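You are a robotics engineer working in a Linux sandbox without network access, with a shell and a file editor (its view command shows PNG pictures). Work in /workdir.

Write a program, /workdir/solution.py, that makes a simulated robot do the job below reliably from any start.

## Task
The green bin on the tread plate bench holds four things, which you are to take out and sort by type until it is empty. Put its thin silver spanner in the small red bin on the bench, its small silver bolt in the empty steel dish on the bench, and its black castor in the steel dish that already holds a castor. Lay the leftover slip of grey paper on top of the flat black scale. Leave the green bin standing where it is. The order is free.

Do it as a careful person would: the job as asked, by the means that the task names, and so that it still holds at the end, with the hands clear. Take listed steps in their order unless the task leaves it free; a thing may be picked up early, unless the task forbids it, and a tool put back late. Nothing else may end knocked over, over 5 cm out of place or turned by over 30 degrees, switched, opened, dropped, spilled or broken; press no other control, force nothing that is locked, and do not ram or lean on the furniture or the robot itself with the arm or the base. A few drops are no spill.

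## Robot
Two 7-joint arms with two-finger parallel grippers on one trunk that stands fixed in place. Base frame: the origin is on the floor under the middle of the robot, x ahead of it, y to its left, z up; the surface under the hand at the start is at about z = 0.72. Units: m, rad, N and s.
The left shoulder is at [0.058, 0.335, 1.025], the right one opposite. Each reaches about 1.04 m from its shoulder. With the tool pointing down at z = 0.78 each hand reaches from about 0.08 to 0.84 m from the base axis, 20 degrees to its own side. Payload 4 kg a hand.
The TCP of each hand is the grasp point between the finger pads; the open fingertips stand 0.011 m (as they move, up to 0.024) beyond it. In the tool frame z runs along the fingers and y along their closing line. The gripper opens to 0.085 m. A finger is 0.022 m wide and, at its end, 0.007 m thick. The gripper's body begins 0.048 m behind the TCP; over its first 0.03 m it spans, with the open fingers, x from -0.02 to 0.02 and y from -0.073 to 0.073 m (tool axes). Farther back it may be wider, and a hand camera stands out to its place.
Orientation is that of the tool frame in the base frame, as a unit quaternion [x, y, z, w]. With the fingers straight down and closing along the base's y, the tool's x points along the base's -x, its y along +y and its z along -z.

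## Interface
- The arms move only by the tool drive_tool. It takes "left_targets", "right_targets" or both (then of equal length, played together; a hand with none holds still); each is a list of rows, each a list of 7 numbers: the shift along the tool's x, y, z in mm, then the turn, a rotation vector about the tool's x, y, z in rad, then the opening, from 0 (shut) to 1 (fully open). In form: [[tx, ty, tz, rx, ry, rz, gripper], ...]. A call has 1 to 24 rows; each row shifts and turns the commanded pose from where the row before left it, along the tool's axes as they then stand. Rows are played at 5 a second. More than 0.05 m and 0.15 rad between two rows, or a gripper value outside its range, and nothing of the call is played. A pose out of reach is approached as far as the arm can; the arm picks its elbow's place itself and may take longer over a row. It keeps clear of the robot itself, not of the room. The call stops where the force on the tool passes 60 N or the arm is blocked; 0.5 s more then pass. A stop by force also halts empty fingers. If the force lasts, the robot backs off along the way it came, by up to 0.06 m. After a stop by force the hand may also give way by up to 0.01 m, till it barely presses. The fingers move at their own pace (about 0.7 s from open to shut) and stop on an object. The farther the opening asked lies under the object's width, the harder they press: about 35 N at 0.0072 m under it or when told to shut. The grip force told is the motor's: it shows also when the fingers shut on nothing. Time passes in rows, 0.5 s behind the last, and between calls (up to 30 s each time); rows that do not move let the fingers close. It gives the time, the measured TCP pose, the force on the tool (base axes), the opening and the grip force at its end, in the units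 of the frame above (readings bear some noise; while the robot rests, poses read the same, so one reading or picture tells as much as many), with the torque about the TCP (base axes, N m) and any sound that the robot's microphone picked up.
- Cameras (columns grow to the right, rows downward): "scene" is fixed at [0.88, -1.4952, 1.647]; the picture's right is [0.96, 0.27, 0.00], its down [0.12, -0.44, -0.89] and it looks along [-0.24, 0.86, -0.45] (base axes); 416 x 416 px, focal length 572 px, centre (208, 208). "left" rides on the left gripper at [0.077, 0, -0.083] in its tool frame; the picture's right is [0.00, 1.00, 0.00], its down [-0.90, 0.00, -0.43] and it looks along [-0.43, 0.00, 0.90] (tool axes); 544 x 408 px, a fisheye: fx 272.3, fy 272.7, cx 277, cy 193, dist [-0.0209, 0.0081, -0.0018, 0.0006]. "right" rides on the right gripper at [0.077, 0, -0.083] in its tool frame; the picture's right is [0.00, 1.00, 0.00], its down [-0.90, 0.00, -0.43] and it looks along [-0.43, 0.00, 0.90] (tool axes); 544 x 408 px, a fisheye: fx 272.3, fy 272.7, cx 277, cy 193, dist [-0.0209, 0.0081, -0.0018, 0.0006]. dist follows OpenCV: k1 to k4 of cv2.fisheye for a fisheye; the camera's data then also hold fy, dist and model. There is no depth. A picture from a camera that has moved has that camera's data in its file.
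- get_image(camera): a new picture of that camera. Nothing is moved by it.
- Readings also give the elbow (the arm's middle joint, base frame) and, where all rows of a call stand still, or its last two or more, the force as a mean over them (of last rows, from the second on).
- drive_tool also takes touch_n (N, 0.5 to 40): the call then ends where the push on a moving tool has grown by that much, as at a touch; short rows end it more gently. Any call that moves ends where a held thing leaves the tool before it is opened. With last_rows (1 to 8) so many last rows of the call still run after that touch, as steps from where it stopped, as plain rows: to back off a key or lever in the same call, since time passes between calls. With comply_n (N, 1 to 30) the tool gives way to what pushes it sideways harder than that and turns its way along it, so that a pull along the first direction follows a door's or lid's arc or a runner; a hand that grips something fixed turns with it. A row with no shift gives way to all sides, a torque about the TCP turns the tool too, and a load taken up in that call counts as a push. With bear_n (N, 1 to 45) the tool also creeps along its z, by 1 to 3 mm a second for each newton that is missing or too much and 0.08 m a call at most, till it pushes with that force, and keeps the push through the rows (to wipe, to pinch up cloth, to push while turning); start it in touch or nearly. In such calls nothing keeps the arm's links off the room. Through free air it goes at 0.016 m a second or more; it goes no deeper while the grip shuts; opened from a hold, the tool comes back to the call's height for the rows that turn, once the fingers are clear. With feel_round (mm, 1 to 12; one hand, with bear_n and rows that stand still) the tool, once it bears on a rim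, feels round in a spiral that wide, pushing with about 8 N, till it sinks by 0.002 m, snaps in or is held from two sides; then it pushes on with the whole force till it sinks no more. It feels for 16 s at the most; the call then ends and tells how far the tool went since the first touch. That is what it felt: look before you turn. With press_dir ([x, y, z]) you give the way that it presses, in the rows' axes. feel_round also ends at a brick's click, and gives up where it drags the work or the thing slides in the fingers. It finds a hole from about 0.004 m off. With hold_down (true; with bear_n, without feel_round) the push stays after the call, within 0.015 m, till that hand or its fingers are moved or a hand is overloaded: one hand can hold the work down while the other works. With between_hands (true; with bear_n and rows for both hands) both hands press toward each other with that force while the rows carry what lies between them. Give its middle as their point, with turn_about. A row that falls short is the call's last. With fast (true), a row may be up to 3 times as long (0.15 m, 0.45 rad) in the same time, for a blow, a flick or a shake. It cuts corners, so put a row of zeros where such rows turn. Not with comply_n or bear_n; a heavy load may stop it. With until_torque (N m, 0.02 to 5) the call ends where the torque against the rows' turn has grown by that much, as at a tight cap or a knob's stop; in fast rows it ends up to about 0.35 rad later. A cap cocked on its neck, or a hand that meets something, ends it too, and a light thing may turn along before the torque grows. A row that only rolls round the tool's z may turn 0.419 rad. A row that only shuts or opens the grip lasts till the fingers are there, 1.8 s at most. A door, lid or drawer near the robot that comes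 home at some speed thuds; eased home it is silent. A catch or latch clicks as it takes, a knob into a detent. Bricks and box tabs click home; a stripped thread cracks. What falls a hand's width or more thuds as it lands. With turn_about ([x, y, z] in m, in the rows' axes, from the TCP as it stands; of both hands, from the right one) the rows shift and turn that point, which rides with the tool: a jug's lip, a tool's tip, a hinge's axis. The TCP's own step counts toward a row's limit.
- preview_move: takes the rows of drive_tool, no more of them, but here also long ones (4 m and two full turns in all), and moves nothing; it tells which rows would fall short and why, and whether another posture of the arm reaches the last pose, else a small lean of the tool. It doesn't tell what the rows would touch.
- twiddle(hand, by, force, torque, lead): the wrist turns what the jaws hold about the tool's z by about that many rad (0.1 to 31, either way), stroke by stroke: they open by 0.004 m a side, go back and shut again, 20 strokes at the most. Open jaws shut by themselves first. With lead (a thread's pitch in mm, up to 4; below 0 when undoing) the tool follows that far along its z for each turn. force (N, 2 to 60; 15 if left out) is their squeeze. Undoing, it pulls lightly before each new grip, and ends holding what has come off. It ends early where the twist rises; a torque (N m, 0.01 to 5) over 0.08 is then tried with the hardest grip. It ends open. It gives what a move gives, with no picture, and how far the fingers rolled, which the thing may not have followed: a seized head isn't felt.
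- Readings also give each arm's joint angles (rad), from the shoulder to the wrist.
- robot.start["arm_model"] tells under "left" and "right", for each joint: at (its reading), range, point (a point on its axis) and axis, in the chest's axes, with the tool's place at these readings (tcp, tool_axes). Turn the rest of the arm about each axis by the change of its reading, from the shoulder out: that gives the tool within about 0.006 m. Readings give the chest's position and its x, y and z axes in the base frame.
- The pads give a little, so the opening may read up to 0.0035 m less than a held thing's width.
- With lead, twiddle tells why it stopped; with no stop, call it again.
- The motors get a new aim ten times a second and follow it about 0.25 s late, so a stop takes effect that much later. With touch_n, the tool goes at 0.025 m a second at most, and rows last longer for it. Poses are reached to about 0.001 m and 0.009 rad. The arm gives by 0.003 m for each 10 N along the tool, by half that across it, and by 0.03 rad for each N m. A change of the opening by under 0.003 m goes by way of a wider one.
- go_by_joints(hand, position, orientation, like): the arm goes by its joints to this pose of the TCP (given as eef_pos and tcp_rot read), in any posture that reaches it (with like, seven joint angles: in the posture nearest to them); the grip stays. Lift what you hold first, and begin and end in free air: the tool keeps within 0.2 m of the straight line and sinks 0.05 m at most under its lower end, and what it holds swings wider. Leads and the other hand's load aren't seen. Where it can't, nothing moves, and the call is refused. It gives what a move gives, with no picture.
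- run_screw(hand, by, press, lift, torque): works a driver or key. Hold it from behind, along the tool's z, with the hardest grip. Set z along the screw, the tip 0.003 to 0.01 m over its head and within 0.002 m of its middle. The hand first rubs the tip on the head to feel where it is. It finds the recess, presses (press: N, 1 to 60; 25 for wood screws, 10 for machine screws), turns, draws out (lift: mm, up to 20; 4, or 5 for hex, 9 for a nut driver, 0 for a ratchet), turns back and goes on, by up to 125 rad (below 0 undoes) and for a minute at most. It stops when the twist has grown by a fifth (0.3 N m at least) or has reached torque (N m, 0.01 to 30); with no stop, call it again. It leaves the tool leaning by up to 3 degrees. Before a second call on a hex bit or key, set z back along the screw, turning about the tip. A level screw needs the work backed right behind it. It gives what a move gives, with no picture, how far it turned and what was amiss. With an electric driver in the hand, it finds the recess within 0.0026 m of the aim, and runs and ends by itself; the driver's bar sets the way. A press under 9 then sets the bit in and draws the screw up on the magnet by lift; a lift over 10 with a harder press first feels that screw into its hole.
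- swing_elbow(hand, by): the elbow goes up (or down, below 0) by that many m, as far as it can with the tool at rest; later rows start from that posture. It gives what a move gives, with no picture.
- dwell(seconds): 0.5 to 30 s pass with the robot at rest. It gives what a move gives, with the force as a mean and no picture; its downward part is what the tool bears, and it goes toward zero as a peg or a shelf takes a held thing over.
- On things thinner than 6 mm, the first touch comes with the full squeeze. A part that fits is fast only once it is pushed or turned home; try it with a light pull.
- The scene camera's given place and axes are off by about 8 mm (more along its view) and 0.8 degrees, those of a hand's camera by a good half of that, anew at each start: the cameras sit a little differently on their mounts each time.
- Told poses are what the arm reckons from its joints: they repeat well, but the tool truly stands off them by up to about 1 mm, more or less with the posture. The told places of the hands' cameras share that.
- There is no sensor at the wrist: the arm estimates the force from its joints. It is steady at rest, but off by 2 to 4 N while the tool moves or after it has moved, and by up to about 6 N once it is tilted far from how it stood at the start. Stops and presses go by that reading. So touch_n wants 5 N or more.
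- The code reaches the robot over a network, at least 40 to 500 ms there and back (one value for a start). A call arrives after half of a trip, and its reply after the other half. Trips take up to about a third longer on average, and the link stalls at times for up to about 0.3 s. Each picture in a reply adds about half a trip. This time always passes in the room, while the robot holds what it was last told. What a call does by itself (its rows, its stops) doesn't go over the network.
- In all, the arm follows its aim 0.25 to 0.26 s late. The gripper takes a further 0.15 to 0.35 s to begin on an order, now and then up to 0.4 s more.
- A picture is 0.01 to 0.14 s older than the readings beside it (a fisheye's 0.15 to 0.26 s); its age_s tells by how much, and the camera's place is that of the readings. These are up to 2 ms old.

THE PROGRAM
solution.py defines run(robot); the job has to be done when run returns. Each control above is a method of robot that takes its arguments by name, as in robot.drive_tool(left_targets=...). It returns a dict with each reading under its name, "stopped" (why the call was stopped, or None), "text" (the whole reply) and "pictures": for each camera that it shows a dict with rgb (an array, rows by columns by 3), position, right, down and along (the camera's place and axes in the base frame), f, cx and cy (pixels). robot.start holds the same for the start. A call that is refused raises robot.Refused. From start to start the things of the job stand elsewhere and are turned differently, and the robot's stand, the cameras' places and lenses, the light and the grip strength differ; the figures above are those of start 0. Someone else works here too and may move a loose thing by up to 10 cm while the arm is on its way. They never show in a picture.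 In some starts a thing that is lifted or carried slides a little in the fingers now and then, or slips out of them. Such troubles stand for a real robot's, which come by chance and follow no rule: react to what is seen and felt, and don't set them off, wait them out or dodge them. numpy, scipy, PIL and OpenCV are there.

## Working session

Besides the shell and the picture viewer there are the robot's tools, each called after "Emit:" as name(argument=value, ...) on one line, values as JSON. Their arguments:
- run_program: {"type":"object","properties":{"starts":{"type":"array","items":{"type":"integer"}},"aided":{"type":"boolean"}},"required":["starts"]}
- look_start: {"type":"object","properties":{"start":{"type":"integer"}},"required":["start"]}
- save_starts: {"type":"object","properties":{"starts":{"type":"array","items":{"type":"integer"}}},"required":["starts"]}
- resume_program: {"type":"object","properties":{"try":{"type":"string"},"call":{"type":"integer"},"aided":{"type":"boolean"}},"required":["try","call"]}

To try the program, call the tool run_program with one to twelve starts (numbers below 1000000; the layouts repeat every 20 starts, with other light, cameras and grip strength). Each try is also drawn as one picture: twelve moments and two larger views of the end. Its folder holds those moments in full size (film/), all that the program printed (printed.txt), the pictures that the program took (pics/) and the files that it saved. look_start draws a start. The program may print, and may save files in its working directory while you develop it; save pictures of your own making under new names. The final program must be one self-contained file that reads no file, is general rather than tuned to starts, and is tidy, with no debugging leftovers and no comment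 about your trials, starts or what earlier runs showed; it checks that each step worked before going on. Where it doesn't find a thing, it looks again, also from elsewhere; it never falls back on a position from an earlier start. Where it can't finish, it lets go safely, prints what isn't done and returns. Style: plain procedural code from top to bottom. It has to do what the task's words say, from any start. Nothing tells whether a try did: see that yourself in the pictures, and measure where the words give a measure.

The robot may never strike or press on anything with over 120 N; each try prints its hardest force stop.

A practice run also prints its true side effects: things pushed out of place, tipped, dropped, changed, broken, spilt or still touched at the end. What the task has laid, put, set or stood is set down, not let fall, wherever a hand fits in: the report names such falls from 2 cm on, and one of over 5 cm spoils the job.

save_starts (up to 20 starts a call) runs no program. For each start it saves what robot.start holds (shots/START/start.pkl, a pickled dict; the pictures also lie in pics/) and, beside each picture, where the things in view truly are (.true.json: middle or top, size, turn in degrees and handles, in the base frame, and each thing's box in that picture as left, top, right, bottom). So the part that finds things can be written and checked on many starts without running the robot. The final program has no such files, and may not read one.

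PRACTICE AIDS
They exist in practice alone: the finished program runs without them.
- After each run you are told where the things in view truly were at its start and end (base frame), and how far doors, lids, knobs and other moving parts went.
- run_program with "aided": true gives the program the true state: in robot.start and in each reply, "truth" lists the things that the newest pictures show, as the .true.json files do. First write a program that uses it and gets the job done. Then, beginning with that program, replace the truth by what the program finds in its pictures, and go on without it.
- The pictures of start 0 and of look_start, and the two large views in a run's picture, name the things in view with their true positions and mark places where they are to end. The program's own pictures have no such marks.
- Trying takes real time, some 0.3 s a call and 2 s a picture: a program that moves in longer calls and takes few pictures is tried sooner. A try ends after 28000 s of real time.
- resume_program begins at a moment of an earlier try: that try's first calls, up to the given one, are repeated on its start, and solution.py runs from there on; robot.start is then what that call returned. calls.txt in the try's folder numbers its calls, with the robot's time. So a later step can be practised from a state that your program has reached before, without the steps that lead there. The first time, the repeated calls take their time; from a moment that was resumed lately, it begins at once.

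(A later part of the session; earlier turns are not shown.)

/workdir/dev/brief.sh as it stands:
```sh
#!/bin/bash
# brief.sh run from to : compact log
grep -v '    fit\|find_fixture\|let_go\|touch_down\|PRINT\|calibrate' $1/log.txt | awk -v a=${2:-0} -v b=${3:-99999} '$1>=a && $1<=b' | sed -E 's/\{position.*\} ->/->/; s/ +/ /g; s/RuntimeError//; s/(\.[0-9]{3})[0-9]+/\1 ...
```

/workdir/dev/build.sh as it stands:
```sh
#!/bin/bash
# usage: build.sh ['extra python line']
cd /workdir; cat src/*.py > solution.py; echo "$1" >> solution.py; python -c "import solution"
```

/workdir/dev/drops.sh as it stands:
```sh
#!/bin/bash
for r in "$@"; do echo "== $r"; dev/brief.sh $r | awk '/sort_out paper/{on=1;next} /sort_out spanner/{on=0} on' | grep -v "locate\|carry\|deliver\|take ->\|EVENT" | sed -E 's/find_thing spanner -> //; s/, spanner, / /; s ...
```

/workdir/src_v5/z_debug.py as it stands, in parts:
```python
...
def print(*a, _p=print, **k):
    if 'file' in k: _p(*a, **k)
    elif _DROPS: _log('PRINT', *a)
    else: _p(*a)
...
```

```bash
cd /workdir && python - <<'E'
import cv2,glob,numpy as np
ims=[]
for s in range(724,736):
    im=cv2.imread(sorted(glob.glob(f'runs/026_start{s}/film/*.png'))[-1]); im=cv2.resize(im,(416,416)); cv2.putText(im,str(s),(5,25),0,0.9,(0,255,255),2); ims.append(im)
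cv2.imwrite('dev/ends.png',np.vstack([np.hstack(ims[i:i+4]) for i in (0,4,8)]))
rows=[]
for s in (728,731):
    fs=sorted(glob.glob(f'runs/026_start{s}/pics/*_right.png')); print(s,[f.split('/')[-1][:3] for f in fs])
E
```

```text
728 ['000', '026', '028', '031', '035', '037', '040', '175', '177', '180', '182', '184', '186', '189', '191', '193', '196', '198', '201', '205', '211', '213', '215', '219', '227', '239', '241', '243', '248', '250', '252', '254', '256', '258', '271', '280', '282', '284']
731 ['000', '026', '028', '031', '035', '037', '040', '177', '180', '182', '184', '186', '188', '191', '193', '195', '200', '205', '207', '209', '214', '224', '234', '237', '239', '243', '245', '247', '250', '252', '254', '267', '275', '277', '280']
```

View /workdir/dev/ends.png

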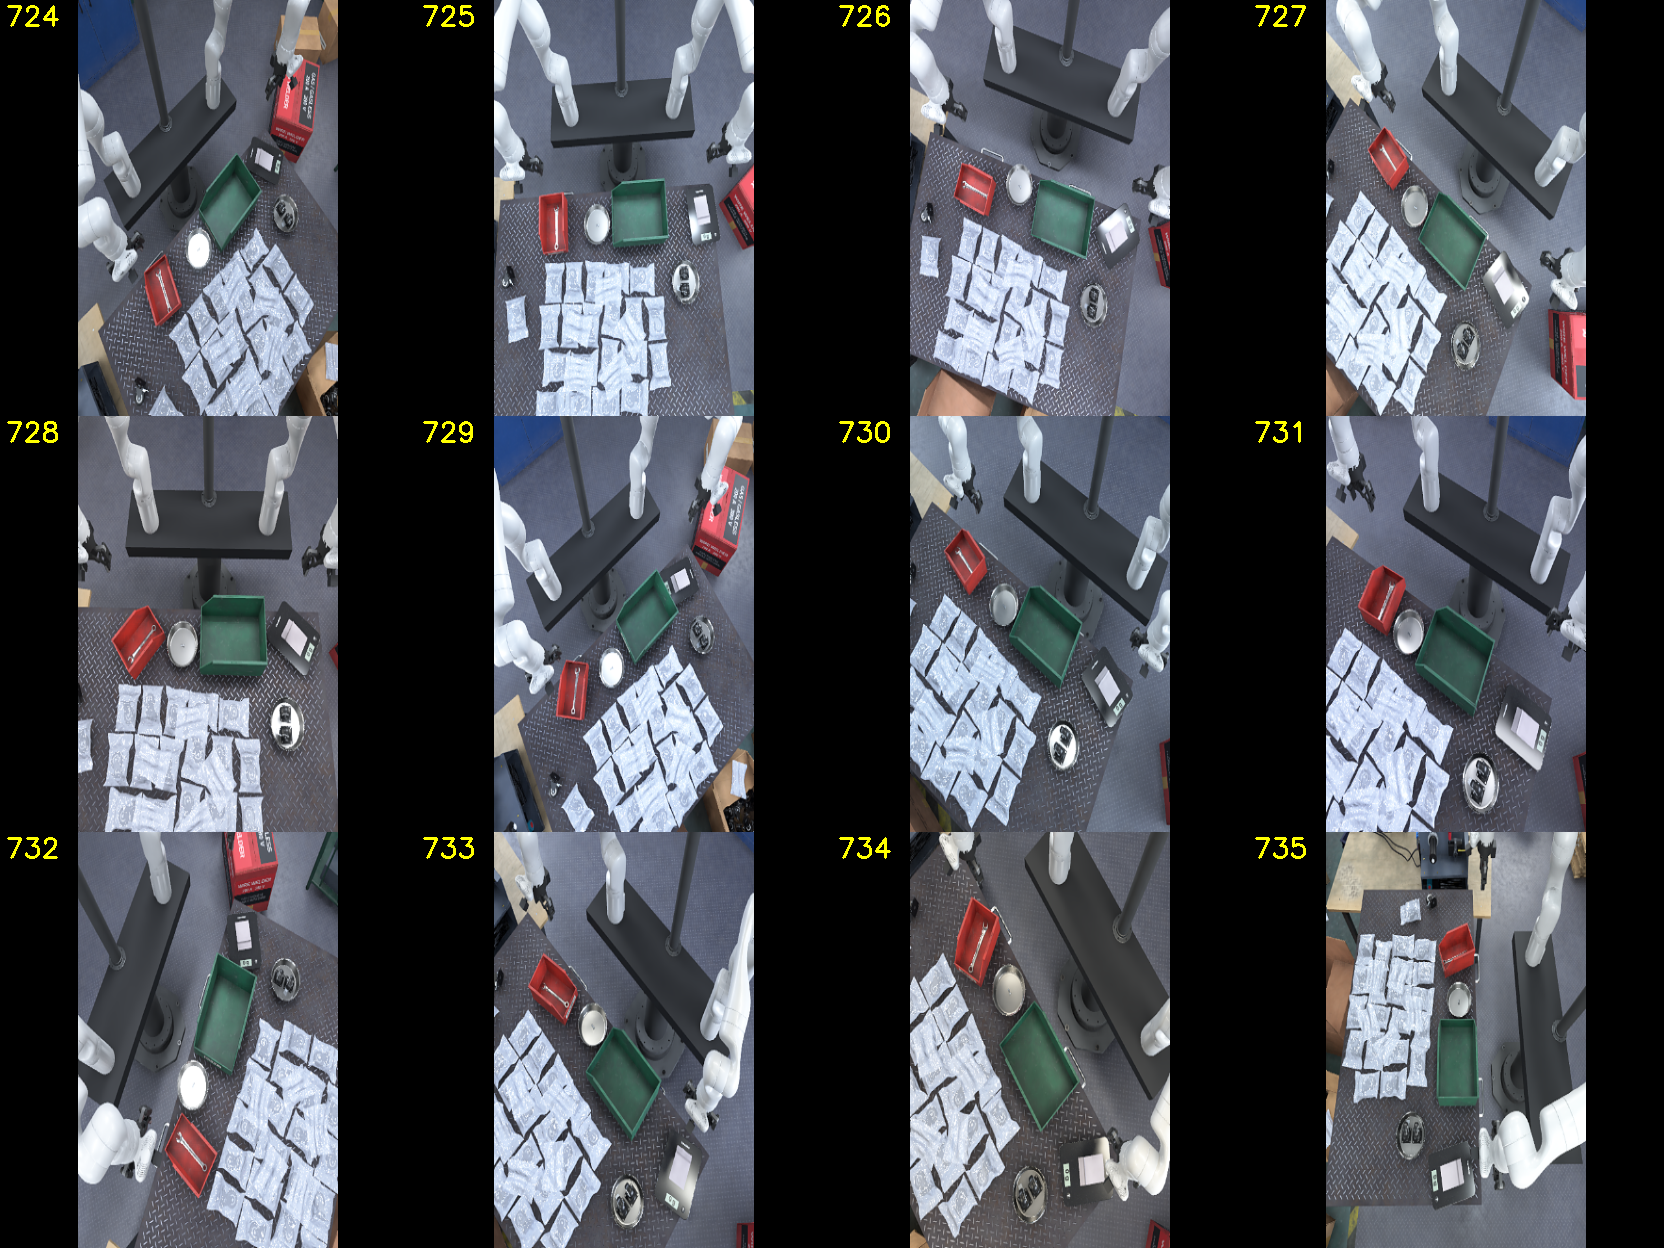

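```bash
cd /workdir && python - <<'E'
import cv2,numpy as np
rows=[]
for s,ids in ((728,(198,205,213)),(731,(193,200,207))):
    ims=[]
    for i in ids:
        im=cv2.imread(f'runs/026_start{s}/pics/{i:03d}_right.png'); cv2.putText(im,f'{s} {i}',(5,25),0,0.9,(0,255,255),2); ims.append(im)
    rows.append(np.hstack(ims))
cv2.imwrite('dev/s.png',np.vstack(rows))
E
```

```text
(no output)
```

View /workdir/dev/s.png

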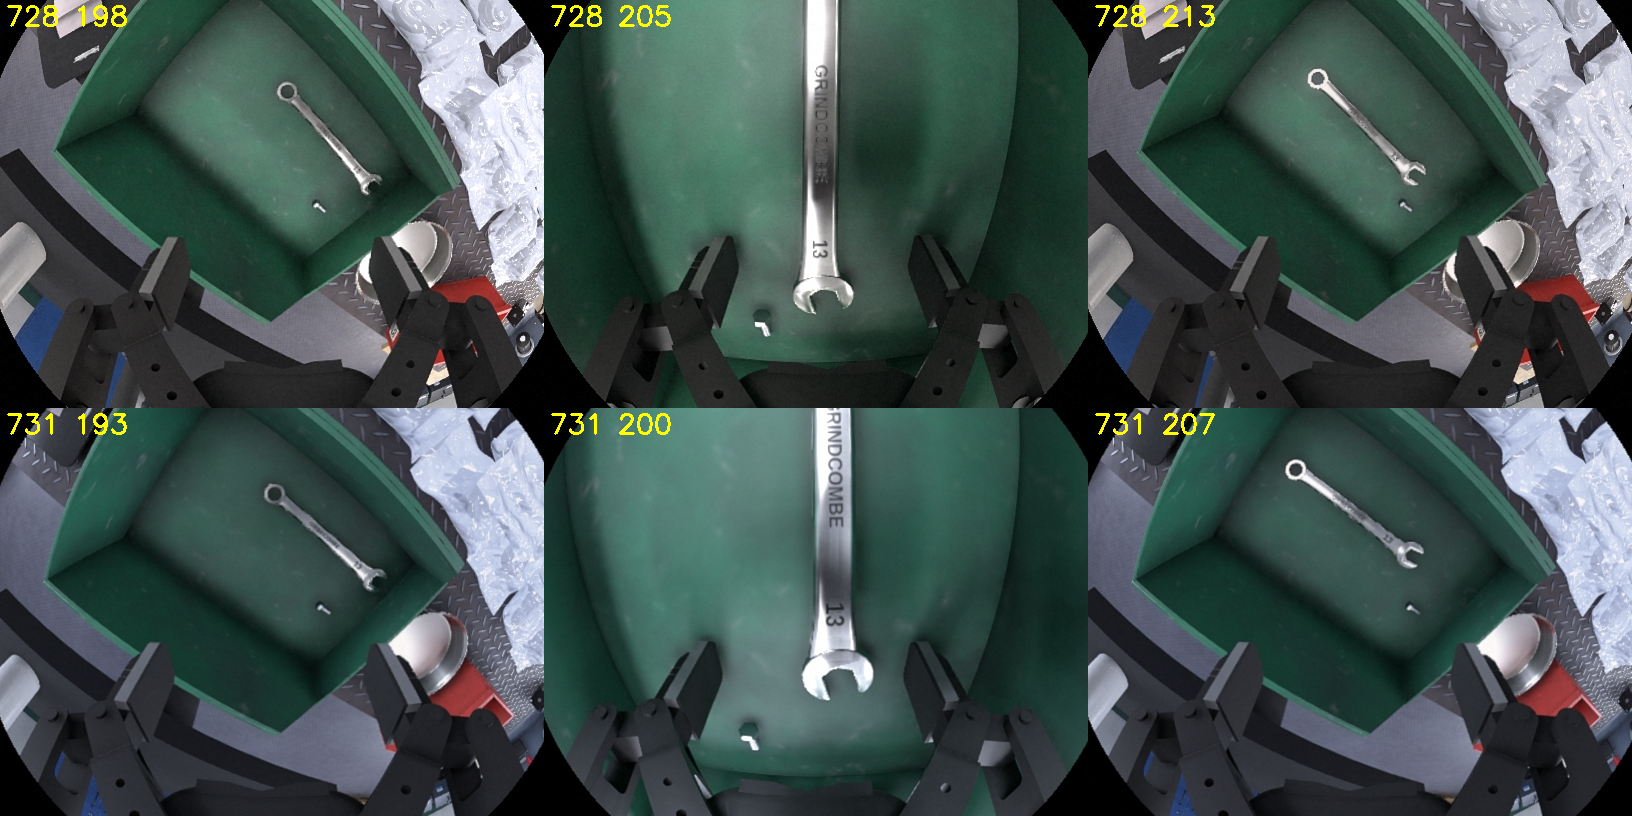

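```bash
cd /workdir && dev/build.sh "_DROPS.update(spanner=5); ATTEMPTS = 16" && tail -2 solution.py
```

```text
        _log(traceback.format_exc()); raise
_DROPS.update(spanner=5); ATTEMPTS = 16
```

Emit:
run_program(starts=[112,115,116,117,118,119,121,122], aided=true)

```text
start 112: the program ran to its end; ended at 897 s after 362 calls; force stops 0; side effects: none; picture: runs/027_start112/film.png
truly, at the start (base frame, m): bare castor middle [0.526, 0.001, 0.726], turned -89.0 degrees; steel parts dish middle [0.8, 0.27, 0.741], turned -90.0 degrees; spanner middle [0.6, -0.025, 0.728], turned -90.0 degrees; small red spares bin middle [0.566, -0.413, 0.77], turned -103.0 degrees; castor bolt middle [0.535, -0.076, 0.728], turned -90.0 degrees; steel parts dish middle [0.496, -0.233, 0.741], turned -175.0 degrees; paper scrap middle [0.555, 0.09, 0.724], its own corners [[0.563, 0.16, 0.724], [0.489, 0.066, 0.724], [0.548, 0.019, 0.724], [0.622, 0.114, 0.724]], 100% lying open; kitchen scale middle [0.549, 0.332, 0.729], turned 28.0 degrees; bare castor wheel middle [0.526, -0.013, 0.765], turned to -0.5 degrees (shut 0.0, open 360.0); bare castor fork middle [0.526, -0.004, 0.746], turned to -1.3 degrees (shut 0.0, open 360.0); large green spares bin middle [0.555, 0.02, 0.79], turned 0.0 degrees; frontmost empty polythene bag of the heap middle [0.808, -0.157, 0.777]; full polythene bag middle [0.771, -0.239, 0.74]; full polythene bag middle [0.764, -0.111, 0.74]; bagged castor middle [0.76, -0.095, 0.745], turned -5.0 degrees; castor fork middle [0.763, -0.115, 0.74], turned to -1.2 degrees (shut 0.0, open 360.0)
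truly, at the end (base frame, m): bare castor middle [0.77, 0.273, 0.736], turned -93.0 degrees; steel parts dish middle [0.8, 0.27, 0.741], turned -90.0 degrees; spanner middle [0.562, -0.412, 0.728], turned -14.0 degrees; small red spares bin middle [0.566, -0.413, 0.77], turned -103.0 degrees; castor bolt middle [0.496, -0.234, 0.738], turned -91.0 degrees; steel parts dish middle [0.496, -0.233, 0.741], turned -175.0 degrees; paper scrap middle [0.546, 0.335, 0.741], its own corners [[0.486, 0.366, 0.738], [0.538, 0.272, 0.738], [0.604, 0.308, 0.739], [0.551, 0.402, 0.738]], 97% lying open; kitchen scale middle [0.549, 0.332, 0.729], turned 28.0 degrees; kitchen scale tare button middle [0.638, 0.282, 0.739], slid to -0.0 (shut 0.0, open 0.002); bagged castor middle [0.75, -0.472, 0.745], turned 90.0 degrees
truly, parts that move: bare castor wheel turns from 0 (shut) to 360 (open) degrees: -0.5 at the start, -3.2 to -0.5 on the way, -0.8 at the end; bare castor fork turns from 0 (shut) to 360 (open) degrees: -1.3 at the start, -2.7 to -1.2 on the way, -1.7 at the end; castor fork turns from 0 (shut) to 360 (open) degrees: -1.2 at the start, -2.6 to -1.2 on the way, -1.4 at the end; kitchen scale tare button slides from 0 (shut) to 2 (open) mm: -0 at the start, -0 to -0 on the way, -0 at the end; far brake castor wheel turns from 0 (shut) to 360 (open) degrees: 0.1 at the start, -0.4 to 0.1 on the way, -0.4 at the end; far brake castor fork turns from 0 (shut) to 360 (open) degrees: -12.6 at the start, -12.8 to -12.3 on the way, -12.3 at the end; far brake castor pedal turns from 0 (shut) to 24 (open) degrees: -0 at the start, -0 to -0 on the way, -0 at the end; castor wheel turns from 0 (shut) to 360 (open) degrees: -0.4 at the start, -0.4 to -0.4 on the way, -0.4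 at the end

start 115: the program ran to its end; ended at 646 s after 245 calls; force stops 0; side effects: none; picture: runs/027_start115/film.png
truly, at the start (base frame, m): bare castor middle [0.526, 0.101, 0.726], turned -89.0 degrees; steel parts dish middle [0.8, 0.37, 0.741], turned -90.0 degrees; spanner middle [0.6, 0.075, 0.728], turned -90.0 degrees; small red spares bin middle [0.559, -0.341, 0.77], turned 109.0 degrees; castor bolt middle [0.535, 0.024, 0.728], turned -90.0 degrees; steel parts dish middle [0.543, -0.127, 0.741], turned 5.0 degrees; paper scrap middle [0.555, 0.19, 0.724], its own corners [[0.563, 0.26, 0.724], [0.489, 0.166, 0.724], [0.548, 0.119, 0.724], [0.622, 0.214, 0.724]], 100% lying open; kitchen scale middle [0.588, 0.49, 0.729], turned 102.0 degrees; bare castor wheel middle [0.526, 0.087, 0.765], turned to -0.5 degrees (shut 0.0, open 360.0); bare castor fork middle [0.526, 0.096, 0.746], turned to -1.3 degrees (shut 0.0, open 360.0); large green spares bin middle [0.555, 0.12, 0.79], turned 0.0 degrees; bagged castor middle [0.76, 0.005, 0.745], turned -5.0 degrees; full polythene bag middle [0.764, -0.011, 0.74]; castor fork middle [0.763, -0.015, 0.74], turned to -1.2 degrees (shut 0.0, open 360.0); frontmost empty polythene bag of the heap middle [0.808, -0.057, 0.777]; castor wheel middle [0.77, -0.034, 0.736], turned to -0.0 degrees (shut 0.0, open 360.0)
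truly, at the end (base frame, m): bare castor middle [0.769, 0.372, 0.736], turned -95.0 degrees; steel parts dish middle [0.8, 0.37, 0.741], turned -90.0 degrees; spanner middle [0.561, -0.338, 0.728], turned 174.0 degrees; small red spares bin middle [0.558, -0.339, 0.77], turned 109.0 degrees; castor bolt middle [0.544, -0.128, 0.738], turned -96.0 degrees; steel parts dish middle [0.543, -0.127, 0.741], turned 5.0 degrees; paper scrap middle [0.564, 0.484, 0.742], its own corners [[0.613, 0.531, 0.738], [0.507, 0.511, 0.738], [0.521, 0.438, 0.738], [0.627, 0.457, 0.738]], 95% lying open; kitchen scale middle [0.588, 0.49, 0.729], turned 102.0 degrees; kitchen scale tare button middle [0.661, 0.561, 0.739], slid to -0.0 (shut 0.0, open 0.002); large green spares bin middle [0.555, 0.12, 0.79], turned 0.0 degrees; bare castor wheel middle [0.769, 0.358, 0.775], turned to -1.2 degrees (shut 0.0, open 360.0); bagged castor middle [0.75, -0.372, 0.745], turned 90.0 degrees
truly, parts that move: bare castor wheel turns from 0 (shut) to 360 (open) degrees: -0.5 at the start, -1.2 to -0.5 on the way, -1.2 at the end; bare castor fork turns from 0 (shut) to 360 (open) degrees: -1.3 at the start, -3.4 to 2 on the way, 2 at the end; castor fork turns from 0 (shut) to 360 (open) degrees: -1.2 at the start, -1.9 to -1.2 on the way, -1.2 at the end; castor wheel turns from 0 (shut) to 360 (open) degrees: -0 at the start, -0.1 to -0 on the way, -0.1 at the end; kitchen scale tare button slides from 0 (shut) to 2 (open) mm: -0 at the start, -0 to -0 on the way, -0 at the end; far brake castor wheel turns from 0 (shut) to 360 (open) degrees: 0.1 at the start, -1.9 to 0.1 on the way, -1.9 at the end; far brake castor pedal turns from 0 (shut) to 24 (open) degrees: -0 at the start,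 -0 to -0 on the way, -0 at the end; far brake castor fork turns from 0 (shut) to 360 (open) degrees: -12.6 at the start, -14 to -11.9 on the way, -11.9 at the end

start 116: the program ran to its end; ended at 719 s after 267 calls; force stops 0; side effects: none; picture: runs/027_start116/film.png
truly, at the start (base frame, m): bare castor middle [0.476, 0.001, 0.726], turned -89.0 degrees; steel parts dish middle [0.75, 0.27, 0.741], turned -90.0 degrees; spanner middle [0.55, -0.025, 0.728], turned -90.0 degrees; small red spares bin middle [0.494, -0.421, 0.77], turned -4.0 degrees; castor bolt middle [0.485, -0.076, 0.728], turned -90.0 degrees; steel parts dish middle [0.52, -0.22, 0.741], turned -90.0 degrees; paper scrap middle [0.505, 0.09, 0.724], its own corners [[0.513, 0.16, 0.724], [0.439, 0.066, 0.724], [0.498, 0.019, 0.724], [0.572, 0.114, 0.724]], 100% lying open; kitchen scale middle [0.487, 0.338, 0.729], turned 79.0 degrees; large green spares bin middle [0.505, 0.02, 0.79], turned 0.0 degrees; bare castor wheel middle [0.476, -0.013, 0.765], turned to -0.5 degrees (shut 0.0, open 360.0); bare castor fork middle [0.476, -0.004, 0.746], turned to -1.3 degrees (shut 0.0, open 360.0); kitchen scale tare button middle [0.582, 0.375, 0.739], slid to -0.0 (shut 0.0, open 0.002); far brake castor wheel middle [0.747, 0.256, 0.775], turned to 0.1 degrees (shut 0.0, open 360.0); far brake castor pedal middle [0.743, 0.236, 0.746], turned to -0.0 degrees (shut 0.0, open 24.0); far brake castor fork middle [0.749, 0.265, 0.756], turned to -12.6 degrees (shut 0.0, open 360.0); far brake castor middle [0.75, 0.27, 0.736], turned -90.0 degrees
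truly, at the end (base frame, m): bare castor middle [0.721, 0.276, 0.736], turned -97.0 degrees; steel parts dish middle [0.75, 0.27, 0.741], turned -90.0 degrees; spanner middle [0.491, -0.459, 0.754], turned -94.0 degrees; small red spares bin middle [0.494, -0.421, 0.77], turned -4.0 degrees; castor bolt middle [0.521, -0.22, 0.738], turned -99.0 degrees; steel parts dish middle [0.52, -0.22, 0.741], turned -90.0 degrees; paper scrap middle [0.467, 0.339, 0.741], its own corners [[0.405, 0.312, 0.738], [0.511, 0.294, 0.738], [0.524, 0.367, 0.741], [0.418, 0.386, 0.738]], 96% lying open; kitchen scale middle [0.487, 0.338, 0.729], turned 79.0 degrees; kitchen scale tare button middle [0.582, 0.375, 0.739], slid to -0.0 (shut 0.0, open 0.002); bagged castor middle [0.7, -0.472, 0.745], turned 90.0 degrees; castor wheel middle [0.696, -0.367, 0.736], turned to -0.4 degrees (shut 0.0, open 360.0); full polythene bag middle [0.713, -0.468, 0.74]; castor fork middle [0.719, -0.467, 0.74], turned to -1.5 degrees (shut 0.0, open 360.0); castor fork middle [0.714, -0.358, 0.74], turned to -2.6 degrees (shut 0.0, open 360.0); front-row full polythene bag second from the right middle [0.723, -0.356, 0.74]; bare castor wheel middle [0.718, 0.262, 0.775], turned to -0.9 degrees (shut 0.0, open 360.0)
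truly, parts that move: bare castor wheel turns from 0 (shut) to 360 (open) degrees: -0.5 at the start, -2.7 to -0.5 on the way, -0.9 at the end; bare castor fork turns from 0 (shut) to 360 (open) degrees: -1.3 at the start, -5.3 to -1.3 on the way, -4.1 at the end; kitchen scale tare button slides from 0 (shut) to 2 (open) mm: -0 at the start, -0 to -0 on the way, -0 at the end; far brake castor wheel turns from 0 (shut) to 360 (open) degrees: 0.1 at the start, -43.1 to 0.6 on the way, -43.1 at the end; far brake castor pedal turns from 0 (shut) to 24 (open) degrees: -0 at the start, -0 to -0 on the way, -0 at the end; far brake castor fork turns from 0 (shut) to 360 (open) degrees: -12.6 at the start, -31.4 to -12.2 on the way, -30.5 at the end; castor wheel turns from 0 (shut) to 360 (open) degrees: -0.4 at the start, -0.4 to -0 on the way, -0.4 at the end; castor fork turns from 0 (shut) to 360 (open) degrees: -1.5 at the start, -1.5 to -1.5 on the way, -1.5 at the end

start 117: the program ran to its end; ended at 759 s after 304 calls; force stops 0; side effects: none; picture: runs/027_start117/film.png
truly, at the start (base frame, m): bare castor middle [0.426, 0.051, 0.726], turned -89.0 degrees; steel parts dish middle [0.7, 0.32, 0.741], turned -90.0 degrees; spanner middle [0.5, 0.025, 0.728], turned -90.0 degrees; small red spares bin middle [0.454, -0.406, 0.77], turned -68.0 degrees; castor bolt middle [0.435, -0.026, 0.728], turned -90.0 degrees; steel parts dish middle [0.47, -0.17, 0.741], turned -90.0 degrees; paper scrap middle [0.455, 0.14, 0.724], its own corners [[0.463, 0.21, 0.724], [0.389, 0.116, 0.724], [0.448, 0.07, 0.724], [0.522, 0.164, 0.724]], 100% lying open; kitchen scale middle [0.503, 0.42, 0.729], turned -173.0 degrees; bare castor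 wheel middle [0.426, 0.037, 0.765], turned to -0.5 degrees (shut 0.0, open 360.0); large green spares bin middle [0.455, 0.07, 0.79], turned 0.0 degrees; bare castor fork middle [0.426, 0.046, 0.746], turned to -1.3 degrees (shut 0.0, open 360.0); frontmost empty polythene bag of the heap middle [0.708, -0.107, 0.777]; bagged castor middle [0.66, -0.045, 0.745], turned -5.0 degrees; full polythene bag middle [0.664, -0.061, 0.74]; castor fork middle [0.663, -0.065, 0.74], turned to -1.2 degrees (shut 0.0, open 360.0); castor wheel middle [0.67, -0.084, 0.736], turned to -0.0 degrees (shut 0.0, open 360.0)
truly, at the end (base frame, m): bare castor middle [0.671, 0.321, 0.736], turned -90.0 degrees; steel parts dish middle [0.7, 0.32, 0.741], turned -90.0 degrees; spanner middle [0.419, -0.432, 0.755], turned -150.0 degrees; small red spares bin middle [0.454, -0.407, 0.77], turned -68.0 degrees; castor bolt middle [0.469, -0.171, 0.738], turned -83.0 degrees; steel parts dish middle [0.47, -0.171, 0.741], turned -90.0 degrees; paper scrap middle [0.503, 0.419, 0.741], its own corners [[0.458, 0.471, 0.738], [0.473, 0.363, 0.739], [0.547, 0.373, 0.74], [0.532, 0.481, 0.738]], 96% lying open; kitchen scale middle [0.503, 0.42, 0.729], turned -173.0 degrees; kitchen scale tare button middle [0.439, 0.499, 0.739], slid to -0.0 (shut 0.0, open 0.002); bagged castor middle [0.65, -0.422, 0.745], turned 90.0 degrees; bare castor wheel middle [0.671, 0.307, 0.775], turned to -1.1 degrees (shut 0.0, open 360.0); full polythene bag middle [0.663, -0.418, 0.74]; castor fork middle [0.669, -0.417, 0.74], turned to -1.5 degrees (shut 0.0, open 360.0); castor wheel middle [0.646, -0.317, 0.736], turned to -0.4 degrees (shut 0.0, open 360.0); bare castor fork middle [0.671, 0.316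, 0.756], turned to -2.0 degrees (shut 0.0, open 360.0); castor wheel middle [0.688, -0.408, 0.736], turned to -0.1 degrees (shut 0.0, open 360.0)
truly, parts that move: bare castor wheel turns from 0 (shut) to 360 (open) degrees: -0.5 at the start, -1.1 to -0.5 on the way, -1.1 at the end; bare castor fork turns from 0 (shut) to 360 (open) degrees: -1.3 at the start, -2.1 to -1.3 on the way, -2 at the end; castor fork turns from 0 (shut) to 360 (open) degrees: -1.2 at the start, -2.6 to -1.2 on the way, -1.5 at the end; castor wheel turns from 0 (shut) to 360 (open) degrees: -0 at the start, -0.4 to -0 on the way, -0 at the end; kitchen scale tare button slides from 0 (shut) to 2 (open) mm: -0 at the start, -0 to -0 on the way, -0 at the end; far brake castor wheel turns from 0 (shut) to 360 (open) degrees: 0.1 at the start, 0.1 to 0.1 on the way, 0.1 at the end; castor fork turns from 0 (shut) to 360 (open) degrees: -1.5 at the start, -1.5 to -1.5 on the way, -1.5 at the end; castor wheel turns from 0 (shut) to 360 (open) degrees: -0.4 at the start, -0.4 to -0.4 on the way, -0.4 at the end

start 118: the program ran to its end; ended at 599 s after 272 calls; force stops 0; side effects: none; picture: runs/027_start118/film.png
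truly, at the start (base frame, m): bare castor middle [0.476, 0.051, 0.726], turned -89.0 degrees; steel parts dish middle [0.75, 0.32, 0.741], turned -90.0 degrees; spanner middle [0.55, 0.025, 0.728], turned -90.0 degrees; small red spares bin middle [0.513, -0.379, 0.77], turned 175.0 degrees; castor bolt middle [0.485, -0.026, 0.728], turned -90.0 degrees; steel parts dish middle [0.481, -0.171, 0.741], turned 177.0 degrees; paper scrap middle [0.505, 0.14, 0.724], its own corners [[0.513, 0.21, 0.724], [0.439, 0.116, 0.724], [0.498, 0.069, 0.724], [0.572, 0.164, 0.724]], 100% lying open; kitchen scale middle [0.504, 0.384, 0.729], turned 128.0 degrees; bare castor wheel middle [0.476, 0.037, 0.765], turned to -0.5 degrees (shut 0.0, open 360.0); bare castor fork middle [0.476, 0.046, 0.746], turned to -1.3 degrees (shut 0.0, open 360.0); large green spares bin middle [0.505, 0.07, 0.79], turned 0.0 degrees; kitchen scale tare button middle [0.537, 0.48, 0.739], slid to -0.0 (shut 0.0, open 0.002); bagged castor middle [0.71, -0.045, 0.745], turned -5.0 degrees; full polythene bag middle [0.714, -0.061, 0.74]; castor fork middle [0.713, -0.065, 0.74], turned to -1.2 degrees (shut 0.0, open 360.0); frontmost empty polythene bag of the heap middle [0.758, -0.107, 0.777]
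truly, at the end (base frame, m): bare castor middle [0.72, 0.321, 0.736], turned -93.0 degrees; steel parts dish middle [0.75, 0.32, 0.741], turned -90.0 degrees; spanner middle [0.485, -0.377, 0.728], turned -98.0 degrees; small red spares bin middle [0.513, -0.379, 0.77], turned 175.0 degrees; castor bolt middle [0.481, -0.171, 0.738], turned -93.0 degrees; steel parts dish middle [0.481, -0.171, 0.741], turned 177.0 degrees; paper scrap middle [0.493, 0.381, 0.74], its own corners [[0.507, 0.447, 0.738], [0.433, 0.376, 0.745], [0.479, 0.318, 0.738], [0.56, 0.394, 0.739]], 95% lying open; kitchen scale middle [0.504, 0.384, 0.729], turned 128.0 degrees; kitchen scale tare button middle [0.537, 0.48, 0.739], slid to -0.0 (shut 0.0, open 0.002); bagged castor middle [0.7, -0.422, 0.745], turned 90.0 degrees; bare castor wheel middle [0.719, 0.307, 0.775], turned to -1.3 degrees (shut 0.0, open 360.0); full polythene bag middle [0.713, -0.418, 0.74]; castor fork middle [0.719, -0.417, 0.74], turned to -1.5 degrees (shut 0.0, open 360.0); castor wheel middle [0.696, -0.317, 0.736], turned to -0.4 degrees (shut 0.0, open 360.0); bare castor fork middle [0.719, 0.316, 0.756], turned to 0.6 degrees (shut 0.0, open 360.0); castor fork middle [0.714, -0.308, 0.74], turned to -2.6 degrees (shut 0.0, open 360.0)
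truly, parts that move: bare castor wheel turns from 0 (shut) to 360 (open) degrees: -0.5 at the start, -1.3 to -0.5 on the way, -1.3 at the end; bare castor fork turns from 0 (shut) to 360 (open) degrees: -1.3 at the start, -1.3 to 0.6 on the way, 0.6 at the end; kitchen scale tare button slides from 0 (shut) to 2 (open) mm: -0 at the start, -0 to -0 on the way, -0 at the end; castor fork turns from 0 (shut) to 360 (open) degrees: -1.2 at the start, -2.6 to -1.2 on the way, -1.2 at the end; castor fork turns from 0 (shut) to 360 (open) degrees: -1.5 at the start, -1.5 to -1.5 on the way, -1.5 at the end; castor wheel turns from 0 (shut) to 360 (open) degrees: -0.4 at the start, -0.4 to -0.4 on the way, -0.4 at the end; castor fork turns from 0 (shut) to 360 (open) degrees: -2.6 at the start, -2.6 to -2.6 on the way, -2.6 at the end; castor wheel turns from 0 (shut) to 360 (open) degrees: -0.1 at the start, -0.1 to -0.1 on the way, -0.1 at the end

start 119: the program ran to its end; ended at 807 s after 326 calls; force stops 0; side effects: none; picture: runs/027_start119/film.png
truly, at the start (base frame, m): bare castor middle [0.426, 0.101, 0.726], turned -89.0 degrees; steel parts dish middle [0.7, 0.37, 0.741], turned -90.0 degrees; spanner middle [0.5, 0.075, 0.728], turned -90.0 degrees; small red spares bin middle [0.452, -0.373, 0.77], turned -101.0 degrees; castor bolt middle [0.435, 0.024, 0.728], turned -90.0 degrees; steel parts dish middle [0.484, -0.159, 0.741], turned -33.0 degrees; paper scrap middle [0.455, 0.19, 0.724], its own corners [[0.463, 0.26, 0.724], [0.389, 0.166, 0.724], [0.448, 0.12, 0.724], [0.522, 0.214, 0.724]], 100% lying open; kitchen scale middle [0.485, 0.446, 0.729], turned 102.0 degrees; bare castor wheel middle [0.426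, 0.087, 0.765], turned to -0.5 degrees (shut 0.0, open 360.0); far brake castor wheel middle [0.697, 0.356, 0.775], turned to 0.1 degrees (shut 0.0, open 360.0); bare castor fork middle [0.426, 0.096, 0.746], turned to -1.3 degrees (shut 0.0, open 360.0); large green spares bin middle [0.455, 0.12, 0.79], turned 0.0 degrees; kitchen scale tare button middle [0.558, 0.517, 0.739], slid to -0.0 (shut 0.0, open 0.002); far brake castor fork middle [0.699, 0.365, 0.756], turned to -12.6 degrees (shut 0.0, open 360.0); far brake castor pedal middle [0.693, 0.336, 0.746], turned to -0.0 degrees (shut 0.0, open 24.0); frontmost empty polythene bag of the heap middle [0.708, -0.057, 0.777]
truly, at the end (base frame, m): bare castor middle [0.67, 0.371, 0.736], turned -91.0 degrees; steel parts dish middle [0.7, 0.37, 0.741], turned -90.0 degrees; spanner middle [0.452, -0.375, 0.728], turned -11.0 degrees; small red spares bin middle [0.452, -0.374, 0.77], turned -100.0 degrees; castor bolt middle [0.485, -0.16, 0.738], turned -88.0 degrees; steel parts dish middle [0.484, -0.159, 0.741], turned -33.0 degrees; paper scrap middle [0.477, 0.446, 0.742], its own corners [[0.525, 0.494, 0.738], [0.419, 0.472, 0.738], [0.435, 0.399, 0.738], [0.54, 0.421, 0.738]], 96% lying open; kitchen scale middle [0.485, 0.446, 0.729], turned 102.0 degrees; kitchen scale tare button middle [0.558, 0.517, 0.739], slid to -0.0 (shut 0.0, open 0.002); bare castor wheel middle [0.669, 0.357, 0.775], turned to -2.1 degrees (shut 0.0, open 360.0); bagged castor middle [0.65, -0.372, 0.745], turned 90.0 degrees; bare castor fork middle [0.67, 0.366, 0.756], turned to -1.4 degrees (shut 0.0, open 360.0); full polythene bag middle [0.663, -0.368, 0.74]; near brake castor middle [0.617, -0.617, 0.745],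 turned 30.0 degrees; castor fork middle [0.669, -0.367, 0.74], turned to -1.5 degrees (shut 0.0, open 360.0); large green spares bin middle [0.455, 0.12, 0.79], turned 0.0 degrees
truly, parts that move: bare castor wheel turns from 0 (shut) to 360 (open) degrees: -0.5 at the start, -2.1 to -0.5 on the way, -2.1 at the end; far brake castor wheel turns from 0 (shut) to 360 (open) degrees: 0.1 at the start, 0.1 to 0.3 on the way, 0.3 at the end; bare castor fork turns from 0 (shut) to 360 (open) degrees: -1.3 at the start, -2.3 to -1.3 on the way, -1.4 at the end; kitchen scale tare button slides from 0 (shut) to 2 (open) mm: -0 at the start, -0 to -0 on the way, -0 at the end; far brake castor fork turns from 0 (shut) to 360 (open) degrees: -12.6 at the start, -13.5 to -12.5 on the way, -13.5 at the end; far brake castor pedal turns from 0 (shut) to 24 (open) degrees: -0 at the start, -0 to -0 on the way, -0 at the end; castor fork turns from 0 (shut) to 360 (open) degrees: -1.2 at the start, -1.9 to -1.2 on the way, -1.5 at the end; near brake castor fork turns from 0 (shut) to 360 (open) degrees: -12.6 at the start, -12.6 to -12.6 on the way, -12.6 at the end

start 121: the program ran to its end; ended at 534 s after 236 calls; force stops 0; side effects: none; picture: runs/027_start121/film.png
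truly, at the start (base frame, m): bare castor middle [0.526, 0.051, 0.726], turned -89.0 degrees; steel parts dish middle [0.8, 0.32, 0.741], turned -90.0 degrees; spanner middle [0.6, 0.025, 0.728], turned -90.0 degrees; small red spares bin middle [0.581, -0.409, 0.77], turned -31.0 degrees; steel parts dish middle [0.584, -0.187, 0.741], turned -78.0 degrees; paper scrap middle [0.555, 0.14, 0.724], its own corners [[0.563, 0.21, 0.724], [0.489, 0.116, 0.724], [0.548, 0.069, 0.724], [0.622, 0.164, 0.724]], 100% lying open; kitchen scale middle [0.551, 0.43, 0.729], turned -161.0 degrees; bare castor wheel middle [0.526, 0.037, 0.765], turned to -0.5 degrees (shut 0.0, open 360.0); kitchen scale tare button middle [0.471, 0.493, 0.739], slid to -0.0 (shut 0.0, open 0.002); bare castor fork middle [0.526, 0.046, 0.746], turned to -1.3 degrees (shut 0.0, open 360.0); large green spares bin middle [0.555, 0.07, 0.79], turned 0.0 degrees
truly, at the end (base frame, m): bare castor middle [0.77, 0.323, 0.736], turned -94.0 degrees; steel parts dish middle [0.8, 0.32, 0.741], turned -90.0 degrees; spanner middle [0.568, -0.434, 0.736], turned -81.0 degrees; small red spares bin middle [0.581, -0.409, 0.77], turned -31.0 degrees; castor bolt middle [0.583, -0.188, 0.738], turned -92.0 degrees; steel parts dish middle [0.584, -0.187, 0.741], turned -78.0 degrees; paper scrap middle [0.557, 0.407, 0.742], its own corners [[0.503, 0.449, 0.738], [0.537, 0.347, 0.738], [0.608, 0.371, 0.739], [0.574, 0.473, 0.738]], 96% lying open; kitchen scale middle [0.551, 0.43, 0.729], turned -161.0 degrees; kitchen scale tare button middle [0.471, 0.493, 0.739], slid to -0.0 (shut 0.0, open 0.002); bagged castor middle [0.75, -0.422, 0.745], turned 90.0 degrees
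truly, parts that move: bare castor wheel turns from 0 (shut) to 360 (open) degrees: -0.5 at the start, -0.7 to -0.5 on the way, -0.7 at the end; kitchen scale tare button slides from 0 (shut) to 2 (open) mm: -0 at the start, -0 to -0 on the way, -0 at the end; bare castor fork turns from 0 (shut) to 360 (open) degrees: -1.3 at the start, -5.1 to -0.7 on the way, -1 at the end; far brake castor wheel turns from 0 (shut) to 360 (open) degrees: 0.1 at the start, -2.3 to 0.1 on the way, -2.3 at the end; far brake castor fork turns from 0 (shut) to 360 (open) degrees: -12.6 at the start, -12.7 to -10.6 on the way, -10.6 at the end; far brake castor pedal turns from 0 (shut) to 24 (open) degrees: -0 at the start, -0 to -0 on the way, -0 at the end; castor wheel turns from 0 (shut) to 360 (open) degrees: -0.1 at the start, -0.4 to -0 on the way, -0.1 at the end; castor fork turns from 0 (shut) to 360 (open) degrees: -2.6 at the start, -2.6 to -2.6 on the way, -2.6 at the end

start 122: the program ran to its end; ended at 1276 s after 509 calls; force stops 0; side effects: none; picture: runs/027_start122/film.png
truly, at the start (base frame, m): bare castor middle [0.526, 0.101, 0.726], turned -89.0 degrees; steel parts dish middle [0.8, 0.37, 0.741], turned -90.0 degrees; spanner middle [0.6, 0.075, 0.728], turned -90.0 degrees; small red spares bin middle [0.58, -0.405, 0.77], turned 28.0 degrees; castor bolt middle [0.535, 0.024, 0.728], turned -90.0 degrees; steel parts dish middle [0.609, -0.182, 0.741], turned 93.0 degrees; paper scrap middle [0.555, 0.19, 0.724], its own corners [[0.563, 0.26, 0.724], [0.489, 0.166, 0.724], [0.548, 0.119, 0.724], [0.622, 0.214, 0.724]], 100% lying open; kitchen scale middle [0.535, 0.414, 0.729], turned 64.0 degrees; bare castor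 wheel middle [0.526, 0.087, 0.765], turned to -0.5 degrees (shut 0.0, open 360.0); large green spares bin middle [0.555, 0.12, 0.79], turned 0.0 degrees; bare castor fork middle [0.526, 0.096, 0.746], turned to -1.3 degrees (shut 0.0, open 360.0)
truly, at the end (base frame, m): bare castor middle [0.77, 0.372, 0.736], turned -94.0 degrees; steel parts dish middle [0.8, 0.37, 0.741], turned -90.0 degrees; spanner middle [0.578, -0.405, 0.728], turned 119.0 degrees; small red spares bin middle [0.58, -0.405, 0.77], turned 28.0 degrees; castor bolt middle [0.602, -0.194, 0.738], turned -83.0 degrees; steel parts dish middle [0.604, -0.193, 0.741], turned 105.0 degrees; paper scrap middle [0.525, 0.416, 0.742], its own corners [[0.458, 0.407, 0.738], [0.555, 0.361, 0.738], [0.587, 0.428, 0.738], [0.49, 0.474, 0.738]], 97% lying open; kitchen scale middle [0.535, 0.414, 0.729], turned 64.0 degrees; kitchen scale tare button middle [0.636, 0.426, 0.739], slid to -0.0 (shut 0.0, open 0.002); large green spares bin middle [0.556, 0.12, 0.79], turned 0.0 degrees; bare castor wheel middle [0.769, 0.358, 0.775], turned to -6.4 degrees (shut 0.0, open 360.0); bagged castor middle [0.75, -0.372, 0.745], turned 90.0 degrees
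truly, parts that move: bare castor wheel turns from 0 (shut) to 360 (open) degrees: -0.5 at the start, -6.4 to -0.5 on the way, -6.4 at the end; bare castor fork turns from 0 (shut) to 360 (open) degrees: -1.3 at the start, -3.8 to -1.2 on the way, -1.2 at the end; kitchen scale tare button slides from 0 (shut) to 2 (open) mm: -0 at the start, -0 to -0 on the way, -0 at the end; far brake castor wheel turns from 0 (shut) to 360 (open) degrees: 0.1 at the start, -1.5 to 0.1 on the way, -1.5 at the end; far brake castor pedal turns from 0 (shut) to 24 (open) degrees: -0 at the start, -0 to -0 on the way, -0 at the end; far brake castor fork turns from 0 (shut) to 360 (open) degrees: -12.6 at the start, -12.6 to -11.1 on the way, -12.3 at the end; castor wheel turns from 0 (shut) to 360 (open) degrees: -0.4 at the start, -0.4 to -0.4 on the way, -0.4 at the end; castor fork turns from 0 (shut) to 360 (open) degrees: -2.6 at the start, -2.6 to -2.6 on the way, -2.6 at the end
```

```bash
cd /workdir && cp final_026.py solution.py && dev/drops.sh runs/027_start116 runs/027_start117 runs/027_start122; grep -h PRINT runs/027_start11[67]/log.txt | grep -v "test drop"; dev/brief.sh runs/027_start116 90 290 | grep -v locate | cut -c1-150
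```

```text
== runs/027_start116
 53.6 (.739 [.548 -.024 .724 4.698]) T [.55, -.025, .728] yaw -9.0 tilt 1
 53.6  G {[.519 -.026 .749 ] o.084 [-91. 0. -0.]}
 545.6 take RAISED ('it is no longer where it was seen') tcp [.519 -.025 .735]
 565.4 (.717 [.538 .041 .724 4.694]) T [.54, .041, .728] yaw -9.0 tilt 1
 565.4  G {[.518 .039 .749 ] o.073 [-91. 0. -0.]}
 598.8 DROP [.492 -.445 .876]
 618.6 (.685 [.489 -.466 .750 4.629 -.310]) T [.491, -.459, .754] yaw -94.0 tilt 18
 618.6  G None
== runs/027_start117
 417.4 (.757 [.498 .026 .724 4.697]) T [.5, .025, .728] yaw -9.0 tilt 1
 417.4  G {[.469 .024 .749 ] o.084 [-91. 0. -0.]}
 447.4 DROP [.457 -.326 .876]
 482.6 (.567 [.463 -.222 .759 4.796 -.197]) T [.463, -.219, .759] yaw -83.0 tilt 15
 482.6  G {[.461 -.198 .778] o.033 [-85. -2. -0.]}
 507.0 DROP [.458 -.327 .889 ]
 542.2 (.557 [.493 -.283 .72 3.676]) T [.491, -.284, .724] yaw -15.0 tilt 179
 542.2  G None
 567.3 nudge spanner -> None tcp [.529 -.268 .916]
 578.0 (.501 [.525 -.271 .72 3.654]) T [.529, -.269, .724] yaw -149.0 tilt 179
 578.0  G None
 604.0 nudge spanner -> None tcp [.566 -.271 .916]
 614.8 (.524 [.569 -.268 .72 3.573]) T [.569, -.268, .724] yaw -153.0 tilt 179
 614.8  G {[.575 -.265 .745 ] o.033 [-155. 0. -0.]}
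 648.0 DROP [.443 -.411 .877]
 664.0 (.693 [.418 -.433 .753 3.678 -.322]) T [.419, -.432, .755] yaw -15.0 tilt 162
 664.0  G None
== runs/027_start122
 422.6 (.649 [.598 .076 .724 4.707]) T [.6, .075, .728] yaw -9.0 tilt 1
 422.6  G {[.569 .074 .749 ] o.084 [-90. 0. -0.]}
 451.2 DROP [.575 -.221 .875]
 469.8 (.560 [.574 -.143 .753 4.772 .256]) T [.575, -.145, .758] yaw -86.0 tilt 16
 469.8  G {[.583 -.158 .771 ] o.033 [-84. 13. 21.]}
 497.6 DROP [.573 -.146 .878 ]
 515.0 (.541 [.606 -.141 .750 5.131 .349]) T [.609, -.142, .757] yaw -66.0 tilt 13
 515.0  G {[.615 -.160 .767] o.033 [114. 9. 4.]}
 547.9 DROP [.577 -.257 .890]
 633.6 (.427 [.576 -.185 .768 1.510 -.088]) T [.574, -.183, .765] yaw 89.0 tilt 0
 633.6  G {[.576 -.185 .790] o.033 [-93. 5. -0.]}
 647.2 take RAISED ('the fingers did not close on it as they should') tcp [.576 -.185 .791]
 735.0 (.412 [.569 -.183 .767 1.541 -.029]) T [.568, -.182, .765] yaw 89.0 tilt 0
 735.0  G {[.573 -.175 .789] o.033 [-92. 2. 10.]}
 749.9 take RAISED ('the fingers did not close on it as they should') tcp [.575 -.175 .789]
 768.7 (.462 [.565 -.183 .767 1.558 -.032]) T [.564, -.182, .765] yaw 9.0 tilt 0
 768.7  G {[.574 -.182 .787] o.033 [-90. 2. 20.]}
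 871.0 (.382 [.574 -.177 .768 1.712 -.000]) T [.573, -.184, .766] yaw 99.0 tilt 1
 871.0  G {[.575 -.184 .790] o.033 [-82. 0. 0.]}
 898.8 DROP [.575 -.183 .875]
 917.1 (.666 [.601 -.078 .72 2.909]) T [.602, -.076, .724] yaw 166.0 tilt 179
 917.1  G None
 944.0 nudge spanner -> None tcp [.563 -.077 .914]
 955.0 (.654 [.565 -.076 .72 2.917]) T [.566, -.075, .724] yaw 167.0 tilt 179
 955.0  G None
 981.9 nudge spanner -> None tcp [.528 -.091 .915]
 992.9 (.670 [.529 -.090 .72 2.917]) T [.531, -.09, .724] yaw 167.0 tilt 179
 992.9  G {[.513 -.116 .745 ] o.084 [167. 0. -0.]}
1108.7 (.358 [.494 -.188 .745 3.637 .335]) T [.48, -.193, .742] yaw -153.0 tilt 24 MOVED partsF 12mm 12deg
1108.7  G {[.485 -.193 .765] o.033 [-152. 9. -17.]}
1134.9 measure [-13.191] now [.562 -.373 .876] T [.562, -.374, .882] yaw 119.0 tilt 10
116.0 (.740 [.579 -.405 .724 2.059]) T [.578, -.405, .728] yaw 119.0 tilt 1
 169.2 PRINT making room in the dish: the fingers did not close on it as they should
 545.6 PRINT spanner: it is no longer where it was seen
 618.6 PRINT spanner: it is in the red bin, but propped up
 718.4 PRINT all four things are sorted
 664.0 PRINT spanner: it is in the red bin, but propped up
 758.8 PRINT all four things are sorted
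 118.2 find_other_castor <12,13,14> -> [0.75 0.269 0.734 4.493 0. 0.218] 
 118.2 plan_grasp castor {[0.747 0.255 0.780] o0.054 [-103. 0. -0.]}
 129.7 take -> None tcp [0.746 0.255 0.780] gap 0.029
 156.2 find_other_castor <15,16,17> -> [ 0.779 0.269 0.734 6.661 0. -0.387] 
 156.2 plan_grasp castor {[0.786 0.277 0.779] o0.054 [-159. -7. -13.]}
 169.2 take RAISED ('the fingers did not close on it as they should') tcp [0.786 0.278 0.779] gap 0.000
 187.9 find_other_castor <18,19,20> -> [ 0.758 0.270 0.734 4.035 0. -1.092] 
 187.9 plan_grasp castor {[0.750 0.259 0.780] o0.054 [-129. 0. -0.]}
 199.9 take -> None tcp [0.749 0.26 0.779] gap 0.030
 224.0 find_other_castor <21,22,23> -> [ 0.778 0.263 0.734 10.290 0. 0.564] 
 224.0 plan_grasp castor {[0.769 0.252 0.780] o0.054 [-130. 0. -0.]}
 276.1 find_thing castor -> (0.546, castor, [0.475 0.000 0.724 4.665 0. 0.039 ]) TRUE [0.476, 0.001, 0.726] yaw -89.0 tilt 0
 276.1 plan_grasp castor {[ 0.479 -0.013 0.770] o0.054 [87. 1. 11.]}
```

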